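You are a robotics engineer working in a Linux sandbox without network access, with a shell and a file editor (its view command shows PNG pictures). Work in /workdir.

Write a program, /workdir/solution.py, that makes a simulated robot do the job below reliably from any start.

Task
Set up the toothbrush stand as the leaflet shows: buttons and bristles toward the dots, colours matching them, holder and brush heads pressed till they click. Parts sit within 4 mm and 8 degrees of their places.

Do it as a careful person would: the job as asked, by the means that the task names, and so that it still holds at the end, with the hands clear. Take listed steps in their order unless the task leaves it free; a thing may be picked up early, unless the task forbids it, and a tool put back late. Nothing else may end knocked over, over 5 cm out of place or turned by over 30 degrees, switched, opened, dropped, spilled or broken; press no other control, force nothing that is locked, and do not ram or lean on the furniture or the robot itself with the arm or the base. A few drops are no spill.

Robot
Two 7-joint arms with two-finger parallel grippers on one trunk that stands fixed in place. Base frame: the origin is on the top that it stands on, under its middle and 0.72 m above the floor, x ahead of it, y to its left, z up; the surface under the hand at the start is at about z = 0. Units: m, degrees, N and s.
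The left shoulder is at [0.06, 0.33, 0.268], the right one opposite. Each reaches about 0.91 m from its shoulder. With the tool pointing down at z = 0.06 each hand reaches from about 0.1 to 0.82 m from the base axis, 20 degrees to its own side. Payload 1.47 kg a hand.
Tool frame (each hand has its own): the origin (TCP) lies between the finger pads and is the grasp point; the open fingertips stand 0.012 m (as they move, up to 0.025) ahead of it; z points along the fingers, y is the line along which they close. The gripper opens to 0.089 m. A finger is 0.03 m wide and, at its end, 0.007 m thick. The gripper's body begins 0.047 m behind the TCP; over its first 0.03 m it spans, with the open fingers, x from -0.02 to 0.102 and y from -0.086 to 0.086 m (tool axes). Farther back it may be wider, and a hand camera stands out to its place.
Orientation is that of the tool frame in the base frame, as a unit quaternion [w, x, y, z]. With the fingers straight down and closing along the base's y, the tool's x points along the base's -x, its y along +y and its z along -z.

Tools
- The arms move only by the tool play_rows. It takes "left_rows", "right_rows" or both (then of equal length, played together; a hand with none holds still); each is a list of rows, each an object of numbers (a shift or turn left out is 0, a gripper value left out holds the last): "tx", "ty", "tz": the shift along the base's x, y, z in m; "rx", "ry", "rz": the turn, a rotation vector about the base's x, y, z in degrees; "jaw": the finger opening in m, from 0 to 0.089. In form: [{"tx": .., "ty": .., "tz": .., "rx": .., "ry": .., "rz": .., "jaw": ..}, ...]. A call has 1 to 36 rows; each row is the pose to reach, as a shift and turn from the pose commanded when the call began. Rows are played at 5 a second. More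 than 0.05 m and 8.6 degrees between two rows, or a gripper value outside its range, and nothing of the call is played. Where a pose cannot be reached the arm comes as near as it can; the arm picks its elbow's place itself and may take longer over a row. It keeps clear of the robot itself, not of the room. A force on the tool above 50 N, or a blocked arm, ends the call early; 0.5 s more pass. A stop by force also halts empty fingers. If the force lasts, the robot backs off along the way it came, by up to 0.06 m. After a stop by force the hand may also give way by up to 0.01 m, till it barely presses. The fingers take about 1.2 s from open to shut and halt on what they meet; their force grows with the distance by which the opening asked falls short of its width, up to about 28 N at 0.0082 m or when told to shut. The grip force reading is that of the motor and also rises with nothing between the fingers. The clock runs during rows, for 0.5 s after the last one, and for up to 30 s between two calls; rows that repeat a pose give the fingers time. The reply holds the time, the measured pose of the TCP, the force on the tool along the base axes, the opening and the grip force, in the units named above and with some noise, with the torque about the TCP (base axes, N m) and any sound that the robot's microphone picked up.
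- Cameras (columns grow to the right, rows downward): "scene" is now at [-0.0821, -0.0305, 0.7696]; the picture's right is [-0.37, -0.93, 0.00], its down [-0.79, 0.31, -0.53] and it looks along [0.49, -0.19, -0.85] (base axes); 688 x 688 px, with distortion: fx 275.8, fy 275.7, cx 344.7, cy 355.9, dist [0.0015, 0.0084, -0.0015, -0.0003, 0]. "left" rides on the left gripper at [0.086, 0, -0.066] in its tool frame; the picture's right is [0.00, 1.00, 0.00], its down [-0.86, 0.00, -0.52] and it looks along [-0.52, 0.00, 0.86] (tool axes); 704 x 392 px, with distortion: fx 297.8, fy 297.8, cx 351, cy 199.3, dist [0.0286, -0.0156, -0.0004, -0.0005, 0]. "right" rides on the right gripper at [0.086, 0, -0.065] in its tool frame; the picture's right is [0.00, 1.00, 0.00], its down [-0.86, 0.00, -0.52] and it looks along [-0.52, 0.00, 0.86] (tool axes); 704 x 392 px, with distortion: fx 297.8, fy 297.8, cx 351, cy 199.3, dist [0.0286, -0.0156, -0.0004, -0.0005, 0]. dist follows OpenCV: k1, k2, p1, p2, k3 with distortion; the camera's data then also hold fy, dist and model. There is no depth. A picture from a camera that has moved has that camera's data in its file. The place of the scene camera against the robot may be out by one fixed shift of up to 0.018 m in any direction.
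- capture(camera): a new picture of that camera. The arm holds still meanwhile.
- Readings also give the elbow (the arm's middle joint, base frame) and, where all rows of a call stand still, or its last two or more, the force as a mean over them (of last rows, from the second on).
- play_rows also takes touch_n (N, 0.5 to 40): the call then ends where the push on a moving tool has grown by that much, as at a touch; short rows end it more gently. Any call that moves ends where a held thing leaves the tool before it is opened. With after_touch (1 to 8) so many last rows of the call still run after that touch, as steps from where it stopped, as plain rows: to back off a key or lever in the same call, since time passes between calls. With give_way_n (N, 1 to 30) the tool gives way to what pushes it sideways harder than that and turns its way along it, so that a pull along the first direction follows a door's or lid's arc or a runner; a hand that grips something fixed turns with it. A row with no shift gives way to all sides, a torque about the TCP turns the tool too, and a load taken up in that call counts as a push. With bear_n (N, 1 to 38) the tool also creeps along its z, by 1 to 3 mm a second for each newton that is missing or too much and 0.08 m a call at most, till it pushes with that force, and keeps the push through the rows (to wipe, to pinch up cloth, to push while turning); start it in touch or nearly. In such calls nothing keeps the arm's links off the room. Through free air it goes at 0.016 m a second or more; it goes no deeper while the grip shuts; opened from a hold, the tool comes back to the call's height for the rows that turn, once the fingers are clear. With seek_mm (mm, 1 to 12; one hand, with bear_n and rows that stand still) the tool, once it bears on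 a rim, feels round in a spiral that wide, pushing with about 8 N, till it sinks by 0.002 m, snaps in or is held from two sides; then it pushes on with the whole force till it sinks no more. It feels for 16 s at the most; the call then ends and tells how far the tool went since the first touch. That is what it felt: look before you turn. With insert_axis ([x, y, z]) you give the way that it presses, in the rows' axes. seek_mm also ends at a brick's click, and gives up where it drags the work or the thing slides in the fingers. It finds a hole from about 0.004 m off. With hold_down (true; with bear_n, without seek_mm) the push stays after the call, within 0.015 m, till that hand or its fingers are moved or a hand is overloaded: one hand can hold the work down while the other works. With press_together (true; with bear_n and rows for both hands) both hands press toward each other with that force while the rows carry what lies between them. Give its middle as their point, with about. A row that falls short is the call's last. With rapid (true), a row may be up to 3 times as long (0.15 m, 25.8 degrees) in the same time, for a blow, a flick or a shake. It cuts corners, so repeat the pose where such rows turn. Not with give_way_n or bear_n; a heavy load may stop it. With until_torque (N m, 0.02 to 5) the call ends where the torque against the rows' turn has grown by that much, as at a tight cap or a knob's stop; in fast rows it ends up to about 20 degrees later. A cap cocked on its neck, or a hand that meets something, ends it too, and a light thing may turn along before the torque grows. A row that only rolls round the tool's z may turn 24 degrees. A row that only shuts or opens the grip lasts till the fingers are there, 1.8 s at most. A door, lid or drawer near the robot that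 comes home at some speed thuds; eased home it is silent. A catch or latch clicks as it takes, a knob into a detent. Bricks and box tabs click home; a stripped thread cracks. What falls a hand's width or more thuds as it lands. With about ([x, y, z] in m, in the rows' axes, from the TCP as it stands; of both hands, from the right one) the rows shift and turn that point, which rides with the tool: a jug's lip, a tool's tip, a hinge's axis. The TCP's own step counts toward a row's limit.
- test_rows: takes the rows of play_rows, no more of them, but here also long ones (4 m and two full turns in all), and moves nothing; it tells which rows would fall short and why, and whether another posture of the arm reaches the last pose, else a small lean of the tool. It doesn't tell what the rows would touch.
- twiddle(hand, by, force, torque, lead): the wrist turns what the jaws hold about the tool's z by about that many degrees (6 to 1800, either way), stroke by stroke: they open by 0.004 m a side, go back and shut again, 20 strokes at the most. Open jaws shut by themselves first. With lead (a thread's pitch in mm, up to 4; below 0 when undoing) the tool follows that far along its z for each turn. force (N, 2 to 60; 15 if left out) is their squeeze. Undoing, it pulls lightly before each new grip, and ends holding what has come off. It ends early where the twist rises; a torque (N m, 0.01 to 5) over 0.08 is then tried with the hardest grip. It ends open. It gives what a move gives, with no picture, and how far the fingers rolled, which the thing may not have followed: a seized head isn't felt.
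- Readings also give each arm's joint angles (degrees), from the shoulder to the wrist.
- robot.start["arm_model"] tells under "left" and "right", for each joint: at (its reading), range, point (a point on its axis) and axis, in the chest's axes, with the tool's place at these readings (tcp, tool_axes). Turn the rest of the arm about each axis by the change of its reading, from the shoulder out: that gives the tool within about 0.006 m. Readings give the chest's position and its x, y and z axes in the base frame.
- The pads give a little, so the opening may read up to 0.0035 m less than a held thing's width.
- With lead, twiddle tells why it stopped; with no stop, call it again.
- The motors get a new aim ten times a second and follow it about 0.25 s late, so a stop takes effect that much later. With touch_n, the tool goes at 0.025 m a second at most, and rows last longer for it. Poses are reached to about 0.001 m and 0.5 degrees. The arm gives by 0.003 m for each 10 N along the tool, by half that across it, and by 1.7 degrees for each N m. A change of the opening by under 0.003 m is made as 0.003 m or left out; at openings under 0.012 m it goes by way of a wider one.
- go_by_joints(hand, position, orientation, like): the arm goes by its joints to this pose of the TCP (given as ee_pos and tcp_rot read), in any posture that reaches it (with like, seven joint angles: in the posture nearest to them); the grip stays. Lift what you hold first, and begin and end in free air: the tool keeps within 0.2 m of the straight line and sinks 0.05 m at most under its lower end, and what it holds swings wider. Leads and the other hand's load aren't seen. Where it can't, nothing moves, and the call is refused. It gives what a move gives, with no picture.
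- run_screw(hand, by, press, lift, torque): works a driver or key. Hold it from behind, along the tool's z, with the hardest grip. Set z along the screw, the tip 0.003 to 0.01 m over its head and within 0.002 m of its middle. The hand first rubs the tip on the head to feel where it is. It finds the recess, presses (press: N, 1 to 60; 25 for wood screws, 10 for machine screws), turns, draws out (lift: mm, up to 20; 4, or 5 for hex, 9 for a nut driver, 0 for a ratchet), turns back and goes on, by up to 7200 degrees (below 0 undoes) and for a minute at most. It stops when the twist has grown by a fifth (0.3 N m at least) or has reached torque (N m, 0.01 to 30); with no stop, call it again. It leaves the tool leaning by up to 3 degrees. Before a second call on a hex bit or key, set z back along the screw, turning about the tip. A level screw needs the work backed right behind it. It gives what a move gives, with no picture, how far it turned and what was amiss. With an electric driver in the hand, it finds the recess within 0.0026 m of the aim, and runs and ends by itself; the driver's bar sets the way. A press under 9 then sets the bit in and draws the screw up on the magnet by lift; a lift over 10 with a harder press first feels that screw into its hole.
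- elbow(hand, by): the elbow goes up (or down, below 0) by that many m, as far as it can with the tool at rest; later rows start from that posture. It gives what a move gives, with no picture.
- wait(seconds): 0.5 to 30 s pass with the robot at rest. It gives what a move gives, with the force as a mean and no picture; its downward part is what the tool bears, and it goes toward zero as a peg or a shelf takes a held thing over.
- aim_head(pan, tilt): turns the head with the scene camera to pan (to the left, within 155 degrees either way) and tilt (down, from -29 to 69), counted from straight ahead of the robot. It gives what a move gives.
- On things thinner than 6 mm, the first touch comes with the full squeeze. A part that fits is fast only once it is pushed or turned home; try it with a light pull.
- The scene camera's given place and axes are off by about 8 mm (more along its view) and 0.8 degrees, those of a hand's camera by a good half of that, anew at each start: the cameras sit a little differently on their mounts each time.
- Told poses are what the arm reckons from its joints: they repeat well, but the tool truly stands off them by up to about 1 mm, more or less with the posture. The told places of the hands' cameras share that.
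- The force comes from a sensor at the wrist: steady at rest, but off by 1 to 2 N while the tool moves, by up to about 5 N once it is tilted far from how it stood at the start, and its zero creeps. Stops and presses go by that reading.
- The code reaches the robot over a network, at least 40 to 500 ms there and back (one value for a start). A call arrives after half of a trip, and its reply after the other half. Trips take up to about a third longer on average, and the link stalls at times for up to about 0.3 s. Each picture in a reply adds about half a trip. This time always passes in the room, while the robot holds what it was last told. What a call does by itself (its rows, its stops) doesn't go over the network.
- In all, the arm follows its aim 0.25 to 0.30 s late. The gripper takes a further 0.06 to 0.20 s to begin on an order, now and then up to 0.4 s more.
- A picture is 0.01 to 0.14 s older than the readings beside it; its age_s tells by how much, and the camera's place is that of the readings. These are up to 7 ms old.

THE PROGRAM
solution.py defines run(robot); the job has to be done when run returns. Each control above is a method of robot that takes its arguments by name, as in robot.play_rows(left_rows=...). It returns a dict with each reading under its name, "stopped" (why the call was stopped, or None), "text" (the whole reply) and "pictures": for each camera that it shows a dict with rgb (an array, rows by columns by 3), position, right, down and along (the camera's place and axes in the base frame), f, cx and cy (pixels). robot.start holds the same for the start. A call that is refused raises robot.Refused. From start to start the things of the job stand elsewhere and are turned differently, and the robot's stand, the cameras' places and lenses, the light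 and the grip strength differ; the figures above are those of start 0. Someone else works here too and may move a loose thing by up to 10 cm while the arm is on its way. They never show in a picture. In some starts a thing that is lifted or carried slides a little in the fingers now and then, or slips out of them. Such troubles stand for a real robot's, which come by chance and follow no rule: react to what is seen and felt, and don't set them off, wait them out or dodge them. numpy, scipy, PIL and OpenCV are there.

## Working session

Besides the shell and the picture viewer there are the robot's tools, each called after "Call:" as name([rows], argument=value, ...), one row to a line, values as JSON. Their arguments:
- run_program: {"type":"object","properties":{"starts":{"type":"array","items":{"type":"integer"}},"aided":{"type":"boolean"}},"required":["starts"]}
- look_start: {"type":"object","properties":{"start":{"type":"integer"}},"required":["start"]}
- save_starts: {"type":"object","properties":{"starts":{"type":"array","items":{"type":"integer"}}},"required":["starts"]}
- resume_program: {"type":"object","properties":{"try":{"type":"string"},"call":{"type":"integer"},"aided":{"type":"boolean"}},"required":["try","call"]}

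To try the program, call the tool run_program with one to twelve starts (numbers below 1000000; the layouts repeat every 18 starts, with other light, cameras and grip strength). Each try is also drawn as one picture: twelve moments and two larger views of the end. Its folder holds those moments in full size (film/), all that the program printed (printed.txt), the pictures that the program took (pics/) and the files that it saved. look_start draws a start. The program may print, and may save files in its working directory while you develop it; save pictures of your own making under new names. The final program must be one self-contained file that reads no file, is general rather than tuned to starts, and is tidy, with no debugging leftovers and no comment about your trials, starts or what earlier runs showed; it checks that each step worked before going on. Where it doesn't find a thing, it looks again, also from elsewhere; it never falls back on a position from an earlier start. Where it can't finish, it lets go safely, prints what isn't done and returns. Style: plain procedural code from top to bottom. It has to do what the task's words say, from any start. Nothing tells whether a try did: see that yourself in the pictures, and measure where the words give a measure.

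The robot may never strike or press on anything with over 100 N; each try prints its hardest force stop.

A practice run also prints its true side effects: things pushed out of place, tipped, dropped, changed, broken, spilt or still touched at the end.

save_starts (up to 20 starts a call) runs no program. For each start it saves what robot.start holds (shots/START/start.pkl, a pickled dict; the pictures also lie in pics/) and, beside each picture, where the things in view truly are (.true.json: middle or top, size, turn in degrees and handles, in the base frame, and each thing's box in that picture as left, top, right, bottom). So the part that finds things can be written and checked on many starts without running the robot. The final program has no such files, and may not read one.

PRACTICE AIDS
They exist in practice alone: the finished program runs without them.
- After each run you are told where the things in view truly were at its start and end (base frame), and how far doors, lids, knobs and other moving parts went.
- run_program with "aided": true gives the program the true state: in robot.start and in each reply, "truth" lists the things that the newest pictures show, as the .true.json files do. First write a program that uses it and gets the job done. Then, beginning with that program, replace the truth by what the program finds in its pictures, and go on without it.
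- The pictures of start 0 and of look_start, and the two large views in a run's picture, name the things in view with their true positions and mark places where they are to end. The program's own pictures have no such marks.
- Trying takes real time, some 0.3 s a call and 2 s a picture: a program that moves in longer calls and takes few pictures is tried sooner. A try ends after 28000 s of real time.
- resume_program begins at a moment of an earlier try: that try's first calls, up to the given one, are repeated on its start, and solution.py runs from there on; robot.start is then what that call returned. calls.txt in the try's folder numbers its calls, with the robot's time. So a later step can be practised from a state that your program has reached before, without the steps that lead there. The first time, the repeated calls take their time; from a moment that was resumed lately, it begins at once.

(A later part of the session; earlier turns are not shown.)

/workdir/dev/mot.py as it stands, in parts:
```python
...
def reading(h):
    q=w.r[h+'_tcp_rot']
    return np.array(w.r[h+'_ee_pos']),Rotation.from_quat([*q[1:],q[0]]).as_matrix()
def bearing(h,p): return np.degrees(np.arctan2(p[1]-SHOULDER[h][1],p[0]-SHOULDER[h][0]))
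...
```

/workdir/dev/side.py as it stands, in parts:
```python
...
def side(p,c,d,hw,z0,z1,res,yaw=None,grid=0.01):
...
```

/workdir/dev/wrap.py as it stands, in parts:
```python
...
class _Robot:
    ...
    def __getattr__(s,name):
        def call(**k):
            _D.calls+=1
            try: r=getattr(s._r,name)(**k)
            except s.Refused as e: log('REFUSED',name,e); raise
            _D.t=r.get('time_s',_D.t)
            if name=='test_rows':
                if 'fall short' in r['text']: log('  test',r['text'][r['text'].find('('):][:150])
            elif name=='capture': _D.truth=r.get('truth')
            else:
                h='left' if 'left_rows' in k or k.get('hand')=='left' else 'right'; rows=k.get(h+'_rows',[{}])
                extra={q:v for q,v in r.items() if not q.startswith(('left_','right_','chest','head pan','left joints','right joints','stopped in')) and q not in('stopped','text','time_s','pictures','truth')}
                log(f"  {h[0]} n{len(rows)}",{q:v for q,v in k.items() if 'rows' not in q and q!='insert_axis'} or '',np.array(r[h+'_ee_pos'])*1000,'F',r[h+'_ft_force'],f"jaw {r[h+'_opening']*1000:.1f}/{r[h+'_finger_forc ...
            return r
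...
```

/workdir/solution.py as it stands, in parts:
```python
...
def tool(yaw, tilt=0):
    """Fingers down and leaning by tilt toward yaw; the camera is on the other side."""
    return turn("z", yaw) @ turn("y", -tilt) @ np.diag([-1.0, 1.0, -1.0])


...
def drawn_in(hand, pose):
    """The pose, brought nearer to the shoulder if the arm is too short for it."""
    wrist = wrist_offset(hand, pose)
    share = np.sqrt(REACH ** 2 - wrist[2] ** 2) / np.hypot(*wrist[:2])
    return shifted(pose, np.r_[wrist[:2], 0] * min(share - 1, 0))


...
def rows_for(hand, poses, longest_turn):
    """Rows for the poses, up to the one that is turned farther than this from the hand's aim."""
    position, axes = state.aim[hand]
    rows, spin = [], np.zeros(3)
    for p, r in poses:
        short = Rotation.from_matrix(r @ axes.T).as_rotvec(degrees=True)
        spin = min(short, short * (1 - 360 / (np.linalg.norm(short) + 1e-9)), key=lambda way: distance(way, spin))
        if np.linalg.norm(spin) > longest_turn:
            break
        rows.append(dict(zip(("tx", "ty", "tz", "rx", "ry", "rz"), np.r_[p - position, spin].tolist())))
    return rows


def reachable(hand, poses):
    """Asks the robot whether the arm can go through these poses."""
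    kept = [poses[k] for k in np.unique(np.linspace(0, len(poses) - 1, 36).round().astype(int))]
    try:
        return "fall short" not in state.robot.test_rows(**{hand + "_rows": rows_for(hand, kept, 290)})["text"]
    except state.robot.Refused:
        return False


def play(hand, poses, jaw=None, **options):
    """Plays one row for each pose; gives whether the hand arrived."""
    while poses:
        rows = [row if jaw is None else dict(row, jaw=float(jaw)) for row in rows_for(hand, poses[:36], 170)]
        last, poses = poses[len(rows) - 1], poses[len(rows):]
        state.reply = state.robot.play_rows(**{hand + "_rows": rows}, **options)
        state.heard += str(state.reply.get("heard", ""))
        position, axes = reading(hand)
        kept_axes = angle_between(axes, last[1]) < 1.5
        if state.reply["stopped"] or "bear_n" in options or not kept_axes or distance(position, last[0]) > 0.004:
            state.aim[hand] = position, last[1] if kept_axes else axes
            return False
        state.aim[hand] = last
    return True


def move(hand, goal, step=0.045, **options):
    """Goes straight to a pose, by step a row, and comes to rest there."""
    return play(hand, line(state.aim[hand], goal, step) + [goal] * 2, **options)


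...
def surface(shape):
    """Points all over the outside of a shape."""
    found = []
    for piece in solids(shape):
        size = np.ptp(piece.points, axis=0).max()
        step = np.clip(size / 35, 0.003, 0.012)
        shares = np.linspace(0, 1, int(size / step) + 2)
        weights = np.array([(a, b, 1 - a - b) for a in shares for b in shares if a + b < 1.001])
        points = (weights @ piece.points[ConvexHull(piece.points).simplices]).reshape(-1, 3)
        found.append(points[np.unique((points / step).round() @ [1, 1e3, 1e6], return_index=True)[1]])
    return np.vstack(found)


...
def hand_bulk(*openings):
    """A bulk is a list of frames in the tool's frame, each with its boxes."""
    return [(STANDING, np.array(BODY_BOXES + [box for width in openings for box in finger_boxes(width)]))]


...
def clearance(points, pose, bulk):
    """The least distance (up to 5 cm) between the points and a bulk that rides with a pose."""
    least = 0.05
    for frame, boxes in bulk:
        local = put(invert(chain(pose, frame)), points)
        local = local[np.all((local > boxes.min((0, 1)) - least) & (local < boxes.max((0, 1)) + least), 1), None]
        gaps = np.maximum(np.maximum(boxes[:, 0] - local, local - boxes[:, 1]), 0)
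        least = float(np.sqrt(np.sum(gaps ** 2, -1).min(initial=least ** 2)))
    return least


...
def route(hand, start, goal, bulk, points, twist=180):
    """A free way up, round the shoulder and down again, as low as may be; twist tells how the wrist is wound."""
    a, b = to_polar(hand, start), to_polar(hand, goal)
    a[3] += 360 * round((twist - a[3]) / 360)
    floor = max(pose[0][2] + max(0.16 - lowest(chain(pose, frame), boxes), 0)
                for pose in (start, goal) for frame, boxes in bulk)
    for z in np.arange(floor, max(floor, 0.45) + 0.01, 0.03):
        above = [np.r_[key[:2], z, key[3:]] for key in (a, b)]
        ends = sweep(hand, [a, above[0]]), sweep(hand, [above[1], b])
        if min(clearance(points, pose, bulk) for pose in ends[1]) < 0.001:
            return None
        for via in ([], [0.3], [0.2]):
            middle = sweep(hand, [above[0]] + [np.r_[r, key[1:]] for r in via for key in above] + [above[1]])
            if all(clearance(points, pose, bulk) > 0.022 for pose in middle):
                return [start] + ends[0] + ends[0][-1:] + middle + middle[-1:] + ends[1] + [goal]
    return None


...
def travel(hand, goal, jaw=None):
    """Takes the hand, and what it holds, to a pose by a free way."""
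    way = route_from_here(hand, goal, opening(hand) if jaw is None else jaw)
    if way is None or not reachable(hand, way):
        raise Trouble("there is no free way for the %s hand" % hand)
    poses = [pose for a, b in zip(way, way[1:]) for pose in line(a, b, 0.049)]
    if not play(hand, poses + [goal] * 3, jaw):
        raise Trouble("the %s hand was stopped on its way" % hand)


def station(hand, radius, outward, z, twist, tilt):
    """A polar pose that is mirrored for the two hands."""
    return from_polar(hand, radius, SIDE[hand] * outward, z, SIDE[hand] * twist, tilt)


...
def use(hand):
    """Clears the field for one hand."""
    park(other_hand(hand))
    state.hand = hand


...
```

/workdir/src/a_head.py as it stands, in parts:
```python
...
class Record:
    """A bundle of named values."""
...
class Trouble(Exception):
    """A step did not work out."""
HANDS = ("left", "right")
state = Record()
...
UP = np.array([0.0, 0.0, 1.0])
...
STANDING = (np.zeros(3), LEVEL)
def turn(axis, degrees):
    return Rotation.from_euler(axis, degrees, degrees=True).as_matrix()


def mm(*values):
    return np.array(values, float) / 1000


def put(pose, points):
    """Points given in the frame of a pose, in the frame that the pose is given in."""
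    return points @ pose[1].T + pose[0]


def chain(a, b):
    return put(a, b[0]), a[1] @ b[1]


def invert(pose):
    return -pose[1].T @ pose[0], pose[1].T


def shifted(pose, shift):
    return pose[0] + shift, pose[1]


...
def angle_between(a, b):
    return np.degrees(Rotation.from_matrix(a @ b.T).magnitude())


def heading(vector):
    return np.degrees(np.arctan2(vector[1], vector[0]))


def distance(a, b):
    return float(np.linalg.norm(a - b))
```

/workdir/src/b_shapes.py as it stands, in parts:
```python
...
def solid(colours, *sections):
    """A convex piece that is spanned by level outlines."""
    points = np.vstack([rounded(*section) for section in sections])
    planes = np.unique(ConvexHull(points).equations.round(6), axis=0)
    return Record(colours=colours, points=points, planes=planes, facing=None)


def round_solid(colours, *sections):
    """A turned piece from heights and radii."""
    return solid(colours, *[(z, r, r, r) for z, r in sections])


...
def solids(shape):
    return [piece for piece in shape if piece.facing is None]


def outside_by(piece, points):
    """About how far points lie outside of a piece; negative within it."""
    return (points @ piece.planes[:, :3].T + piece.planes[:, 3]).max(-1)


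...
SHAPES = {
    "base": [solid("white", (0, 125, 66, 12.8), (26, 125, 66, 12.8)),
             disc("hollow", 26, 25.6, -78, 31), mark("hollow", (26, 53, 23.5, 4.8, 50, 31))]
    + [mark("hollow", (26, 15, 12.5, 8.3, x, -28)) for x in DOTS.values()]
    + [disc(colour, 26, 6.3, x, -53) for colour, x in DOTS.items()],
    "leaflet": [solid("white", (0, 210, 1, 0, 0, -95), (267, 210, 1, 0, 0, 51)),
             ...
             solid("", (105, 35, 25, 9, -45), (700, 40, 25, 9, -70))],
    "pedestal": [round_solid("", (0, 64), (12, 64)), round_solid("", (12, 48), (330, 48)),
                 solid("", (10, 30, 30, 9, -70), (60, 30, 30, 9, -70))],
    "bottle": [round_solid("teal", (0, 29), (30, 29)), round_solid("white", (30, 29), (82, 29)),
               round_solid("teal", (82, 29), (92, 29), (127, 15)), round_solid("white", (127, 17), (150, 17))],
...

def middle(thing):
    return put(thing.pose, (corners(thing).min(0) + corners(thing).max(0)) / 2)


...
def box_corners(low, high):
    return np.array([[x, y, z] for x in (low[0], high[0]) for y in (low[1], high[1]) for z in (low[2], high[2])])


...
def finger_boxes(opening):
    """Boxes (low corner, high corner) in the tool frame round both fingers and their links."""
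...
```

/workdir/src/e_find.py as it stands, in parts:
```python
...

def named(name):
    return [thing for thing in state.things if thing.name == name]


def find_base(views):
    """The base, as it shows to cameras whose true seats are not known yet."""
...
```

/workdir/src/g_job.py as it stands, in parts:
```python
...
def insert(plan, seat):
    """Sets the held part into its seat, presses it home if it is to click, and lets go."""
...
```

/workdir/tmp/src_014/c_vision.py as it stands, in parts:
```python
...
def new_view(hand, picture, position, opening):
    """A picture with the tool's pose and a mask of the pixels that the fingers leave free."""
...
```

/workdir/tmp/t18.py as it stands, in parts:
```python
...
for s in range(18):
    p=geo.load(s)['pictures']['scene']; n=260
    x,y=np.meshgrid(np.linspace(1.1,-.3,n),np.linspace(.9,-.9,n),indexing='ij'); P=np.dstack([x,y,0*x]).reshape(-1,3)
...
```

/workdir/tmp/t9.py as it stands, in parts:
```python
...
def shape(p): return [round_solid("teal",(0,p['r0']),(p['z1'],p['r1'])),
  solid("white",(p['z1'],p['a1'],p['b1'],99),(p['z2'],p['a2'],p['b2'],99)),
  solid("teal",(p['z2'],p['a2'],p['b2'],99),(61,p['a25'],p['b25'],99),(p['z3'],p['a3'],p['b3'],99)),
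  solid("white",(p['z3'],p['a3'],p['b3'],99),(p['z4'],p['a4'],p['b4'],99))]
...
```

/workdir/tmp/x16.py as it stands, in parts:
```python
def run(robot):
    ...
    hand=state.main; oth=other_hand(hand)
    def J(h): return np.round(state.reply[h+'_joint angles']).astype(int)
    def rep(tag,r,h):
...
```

```bash
cd /workdir && cp -r src tmp/src_015 && cat > src/d_motion.py <<'E'


# ---------------------------------------------------------------- moving the arms

SIDE = {"left": 1, "right": -1}
SHOULDER = {hand: np.array([0.06, 0.33 * SIDE[hand], 0.268]) for hand in HANDS}
WIDE = 0.089
WRIST = 0.25            # from the TCP back to the wrist
REACH = 0.705           # from the shoulder to the wrist
UPPER_ARM, FOREARM, WRIST_LINK = 0.298, 0.351, 0.076


def other_hand(hand):
    return HANDS[1 - HANDS.index(hand)]


def hands_in_order():
    return [state.main, other_hand(state.main)]


def tool(yaw, tilt=0):
    """Fingers down and leaning by tilt toward yaw; the camera is on the other side."""
    return turn("z", yaw) @ turn("y", -tilt) @ np.diag([-1.0, 1.0, -1.0])


def reading(hand):
    w, x, y, z = state.reply[hand + "_tcp_rot"]
    return np.array(state.reply[hand + "_ee_pos"]), Rotation.from_quat([x, y, z, w]).as_matrix()


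def opening(hand):
    return state.reply[hand + "_opening"]


def joints(hand):
    return list(state.reply[hand + "_joint angles"])


def wrist_offset(hand, pose):
    return pose[0] - WRIST * pose[1][:, 2] - SHOULDER[hand]


def to_polar(hand, pose):
    """The wrist's radius and bearing from the shoulder, and the hand's twist against that bearing."""
    wrist = wrist_offset(hand, pose)
    return np.array([np.hypot(*wrist[:2]), heading(wrist), (heading(pose[1][:, 1]) - 90 - heading(wrist)) % 360])


def from_polar(hand, radius, bearing, twist, z, tilt=0):
    return np.r_[SHOULDER[hand][:2] + radius * turn("z", bearing)[:2, 0], z], tool(bearing + twist, tilt)


def station(hand, radius, outward, twist, z, tilt=0):
    """A polar pose that is mirrored for the two hands."""
    return from_polar(hand, radius, SIDE[hand] * outward, SIDE[hand] * twist, z, tilt)


def drawn_in(hand, pose):
    """The pose, brought nearer to the shoulder if the arm is too short for it."""
    wrist = wrist_offset(hand, pose)
    share = np.sqrt(REACH ** 2 - wrist[2] ** 2) / np.hypot(*wrist[:2])
    return shifted(pose, np.r_[wrist[:2], 0] * min(share - 1, 0))


def line(start, goal, step=0.045):
    """Poses along the straight way to a goal, at most a row apart."""
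    shift, spin = goal[0] - start[0], Rotation.from_matrix(goal[1] @ start[1].T).as_rotvec()
    count = int(max(np.linalg.norm(shift) / step, np.degrees(np.linalg.norm(spin)) / 8.3)) + 1
    return [(start[0] + shift * k / count, Rotation.from_rotvec(spin * k / count).as_matrix() @ start[1])
            for k in range(1, count + 1)]


def rows_for(hand, poses, jaw, longest_turn):
    """Rows for the poses, up to the one that is turned farther than this from the hand's aim."""
    position, axes = state.aim[hand]
    rows, spin = [], np.zeros(3)
    for p, r in poses[:36]:
        short = Rotation.from_matrix(r @ axes.T).as_rotvec(degrees=True)
        spin = min(short, short * (1 - 360 / (np.linalg.norm(short) + 1e-9)), key=lambda way: distance(way, spin))
        if np.linalg.norm(spin) > longest_turn:
            break
        rows.append(dict(zip(("tx", "ty", "tz", "rx", "ry", "rz"), np.r_[p - position, spin].tolist())))
    return rows if jaw is None else [dict(row, jaw=float(np.clip(jaw, 0, WIDE))) for row in rows]


def reachable(hand, poses, jaw):
    """Asks the robot whether the arm can go through these poses."""
    try:
        return "fall short" not in state.robot.test_rows(**{hand + "_rows": rows_for(hand, poses, jaw, 290)})["text"]
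    except state.robot.Refused:
        return False


def arrive(hand, reply, goal):
    """Takes note of the reply to a move; gives whether the hand got to its goal."""
    state.reply = reply
    state.heard += str(reply.get("heard", ""))
    position, axes = reading(hand)
    kept_axes = angle_between(axes, goal[1]) < 1.5
    there = not reply["stopped"] and kept_axes and distance(position, goal[0]) < 0.004
    state.aim[hand] = goal[0] if there else position, goal[1] if kept_axes else axes
    return there


def play(hand, poses, jaw=None, **options):
    """Plays one row for each pose; gives whether the hand arrived."""
    while poses:
        rows = rows_for(hand, poses, jaw, 170)
        if not arrive(hand, state.robot.play_rows(**{hand + "_rows": rows}, **options), poses[len(rows) - 1]):
            return False
        poses = poses[len(rows):]
    return True


def move(hand, goal, step=0.045, **options):
    """Goes straight to a pose, by step a row, and comes to rest there."""
    return play(hand, line(state.aim[hand], goal, step) + [goal] * 2, **options)


def rise(hand, height, step=0.01):
    return move(hand, drawn_in(hand, shifted(state.aim[hand], UP * height)), step)


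def set_jaw(hand, width):
    play(hand, [state.aim[hand]] * 2, width)


def right_elbow(hand):
    """Rows let the elbow drift sideways; this brings it back to the top while the hand stays where it is."""
    pose, like = state.aim[hand], joints(hand)
    if abs(like[2]) > 7:
        like[0], like[2], like[4] = -SIDE[hand] * float(to_polar(hand, pose)[1]), 0, 0
        x, y, z, w = Rotation.from_matrix(pose[1]).as_quat().tolist()
        try:
            reply = state.robot.go_by_joints(hand=hand, position=pose[0].tolist(), orientation=[w, x, y, z], like=like)
        except state.robot.Refused:
            reply = state.robot.elbow(hand=hand, by=0.2)
        arrive(hand, reply, pose)


def look(hand):
    picture = state.robot.capture(camera=hand)["pictures"][hand]
    return new_view(hand, picture, reading(hand)[0], opening(hand))


# ---------------------------------------------------------------- keeping clear

def surface(shape):
    """Points all over the outside of a shape."""
    found = []
    for piece in solids(shape):
        size = np.ptp(piece.points, axis=0).max()
        step = np.clip(size / 35, 0.003, 0.012)
        shares = np.linspace(0, 1, int(size / step) + 2)
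        weights = np.array([(a, b, 1 - a - b) for a in shares for b in shares if a + b < 1.001])
        points = (weights @ piece.points[ConvexHull(piece.points).simplices]).reshape(-1, 3)
        found.append(points[np.unique((points / step).round() @ [1, 1e3, 1e6], return_index=True)[1]])
    return np.vstack(found)


SURFACES = {name: surface(shape) for name, shape in SHAPES.items()}
SURFACES["leaflet"] *= [1.03, 1.08, 1.03]
BODY_BOXES = [(mm(-24, -56, -80), mm(24, 56, -47)), (mm(-42, -56, -170), mm(42, 56, -80)),
              (mm(66, -24, -100), mm(115, 24, -44)), (mm(30, -18, -145), mm(100, 18, -80)),
              (mm(-60, -60, -320), mm(60, 60, -170))]
HAND_CORNERS = np.vstack([box_corners(*box) for box in BODY_BOXES + finger_boxes(WIDE)])


def obstacles(leave_out=None):
    return np.vstack([put(thing.pose, SURFACES[thing.name]) for thing in state.things if thing is not leave_out])


def hand_bulk(*openings):
    """A bulk is a list of frames in the tool's frame, each with its boxes."""
    return [(STANDING, np.array(BODY_BOXES + [box for width in openings for box in finger_boxes(width)]))]


def load_bulk(part, grip):
    return [(grip, np.array([(piece.points.min(0), piece.points.max(0)) for piece in solids(part.shape)]))]


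def clearance(points, pose, bulk):
    """The least distance (up to 5 cm) between the points and a bulk that rides with a pose."""
    least = 0.05
    for frame, boxes in bulk:
        local = put(invert(chain(pose, frame)), points)
        local = local[np.all((local > boxes.min((0, 1)) - least) & (local < boxes.max((0, 1)) + least), 1), None]
        gaps = np.maximum(np.maximum(boxes[:, 0] - local, local - boxes[:, 1]), 0)
        least = float(np.sqrt(np.sum(gaps ** 2, -1).min(initial=least ** 2)))
    return least


def lowest(pose, boxes):
    return min(put(pose, box_corners(*box))[:, 2].min() for box in boxes)


def arm_line(hand, pose):
    """Where the elbow and the forearm's end are while the elbow stands up."""
    wrist = wrist_offset(hand, pose)
    outward = np.r_[wrist[:2], 0] / np.hypot(*wrist[:2])
    inward = pose[1][2, 2] * outward - (pose[1][:, 2] @ outward) * UP
    end = wrist + WRIST_LINK * inward / np.linalg.norm(inward)
    span = np.linalg.norm(end)
    slope = np.arctan2(end[2], end @ outward)
    slope += np.arccos(np.clip((UPPER_ARM ** 2 + span ** 2 - FOREARM ** 2) / (2 * UPPER_ARM * span), -1, 1))
    return SHOULDER[hand] + UPPER_ARM * (np.cos(slope) * outward + np.sin(slope) * UP), SHOULDER[hand] + end


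def arm_room(hand, pose):
    """The room that the arm has to spare toward the wall and the leaflet."""
    if state.wall is None:
        return 0.05
    (elbow, end), leaflet, (normal, offset) = arm_line(hand, pose), named("leaflet")[0], state.wall
    sideways = abs(np.sin(np.radians(heading(end - SHOULDER[hand]) - heading(normal))))
    farthest = max(elbow @ normal + 0.06 + 0.1 * sideways, end @ normal + 0.08, (put(pose, HAND_CORNERS) @ normal).max())
    links = np.vstack([np.linspace(SHOULDER[hand], elbow, 6)[2:], np.linspace(elbow, end, 8)])
    return min(offset - 0.015 - farthest, outside_by(leaflet.shape[1], put(invert(leaflet.pose), links)).min() - 0.07)


def route(hand, start, goal, bulk, points, twist=180):
    """A free way up, round the shoulder and down again, as low as may be; twist tells how the wrist is wound."""
    def room(pose):
        return min(clearance(points, pose, bulk), arm_room(hand, pose))

    def climb(pose, level, least):
        for lift in (0.04, 1):
            top = drawn_in(hand, shifted(pose, UP * min(lift, level[0][2] - pose[0][2])))
            if (all(room(between) >= least for between in line(pose, top, 0.02))
                    and all(room(between) > 0.012 for between in line(top, level, 0.02))):
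                return [pose, top, level]
        return None

    if room(goal) < 0.001:
        return None
    ends = np.array([to_polar(hand, start), to_polar(hand, goal)])
    ends[0, 2] += 360 * round((twist - ends[0, 2]) / 360)
    floor = max(start[0][2], goal[0][2], *[0.16 - lowest(chain((0, tool(0)), frame), boxes) for frame, boxes in bulk])
    for z in np.arange(floor, max(floor, 0.45) + 0.01, 0.04):
        for near, far in ((0.28, 0.7), (0.28, 0.3), (0.2, 0.2)):
            a, b = np.clip(ends, (near, -170, 15), (far, 170, 345))
            count = int(max(np.hypot(b[0] - a[0], np.radians(b[1] - a[1]) * max(a[0], b[0])) / 0.045,
                            abs(sum(b[1:] - a[1:])) / 8.2)) + 2
            arc = [drawn_in(hand, from_polar(hand, *key, z)) for key in np.linspace(a, b, count)]
            up = all(room(pose) > 0.025 for pose in arc) and climb(start, arc[0], min(room(start), 0))
            down = up and climb(goal, arc[-1], 0.001)
            if down:
                return Record(up=up, arc=arc[1:], down=down[::-1], swing=abs(b[1] - a[1]),
                              outline=up[1:] + arc[1:-1:count // 12 + 1] + down[::-1])
    return None


def route_from_here(hand, goal, jaw):
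    bulk = hand_bulk(opening(hand), jaw) + (load_bulk(state.held, state.grip) if state.held else [])
    points = np.vstack([obstacles(state.held), put(reading(other_hand(hand)), SURFACES["hand"])])
    return route(hand, state.aim[hand], goal, bulk, points, 180 + SIDE[hand] * joints(hand)[6])


def travel(hand, goal, jaw=None):
    """Takes the hand, and what it holds, to a pose by a free way."""
    way = route_from_here(hand, goal, opening(hand) if jaw is None else jaw)
    if way is None or not reachable(hand, way.outline, jaw):
        raise Trouble("there is no free way for the %s hand" % hand)
    length = len(way.arc) // int(way.swing / 40 + 1) + 1
    legs = [way.arc[k:k + length] for k in range(0, len(way.arc), length)] + [way.down[1:] + [goal] * 2]
    legs[0] = way.up[1:2] + way.up[1:] + legs[0]
    for leg in legs:
        play(hand, [pose for a, b in zip([state.aim[hand]] + leg, leg + leg[-1:]) for pose in line(a, b, 0.049)], jaw)
        if leg is not legs[-1] and not state.reply["stopped"]:
            right_elbow(hand)
        if state.reply["stopped"] or distance(reading(hand)[0], leg[-1][0]) > 0.01:
            raise Trouble("the %s hand was stopped on its way" % hand)


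def park(hand):
    """Takes an arm up and out of the other's way: the main one out along the wall, the other one drawn in."""
    goals = [station(hand, 0.25, -10, 180, 0.42)]
    if state.wall and hand == state.main:
        goals.insert(0, station(hand, 0.5, (SIDE[hand] * heading(state.wall[0])) % 180 - 90, 180, 0.42))
    elif state.wall:
        goals.insert(0, station(hand, 0.2, 5, 320, 0.45))
    for goal in goals:
        if distance(state.aim[hand][0], goal[0]) < 0.01:
            return
        way = route_from_here(hand, goal, opening(hand))
        if way and reachable(hand, way.outline, None):
            return travel(hand, goal)
    raise Trouble("the %s arm can't get out of the way" % hand)


def use(hand):
    """Clears the field for one hand."""
    park(other_hand(hand))
    state.hand = hand
E
python - <<'E'
import re
p='/workdir/src/b_shapes.py'; s=open(p).read()
s=s.replace('''round_solid("", (12, 48), (330, 48)),''','''round_solid("", (12, 58), (330, 58)),''')
s=s.replace('''    "bottle":''','''    "hand": [solid("", (-320, 70, 70, 30), (-100, 95, 75, 30, 30), (-44, 80, 90, 30, 45), (30, 25, 65, 9))],
    "bottle":''')
s=s.replace('''def middle(thing):''','''def named(name):
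    return [thing for thing in state.things if thing.name == name]


def middle(thing):''')
open(p,'w').write(s)
E
```

```text
(no output)
```

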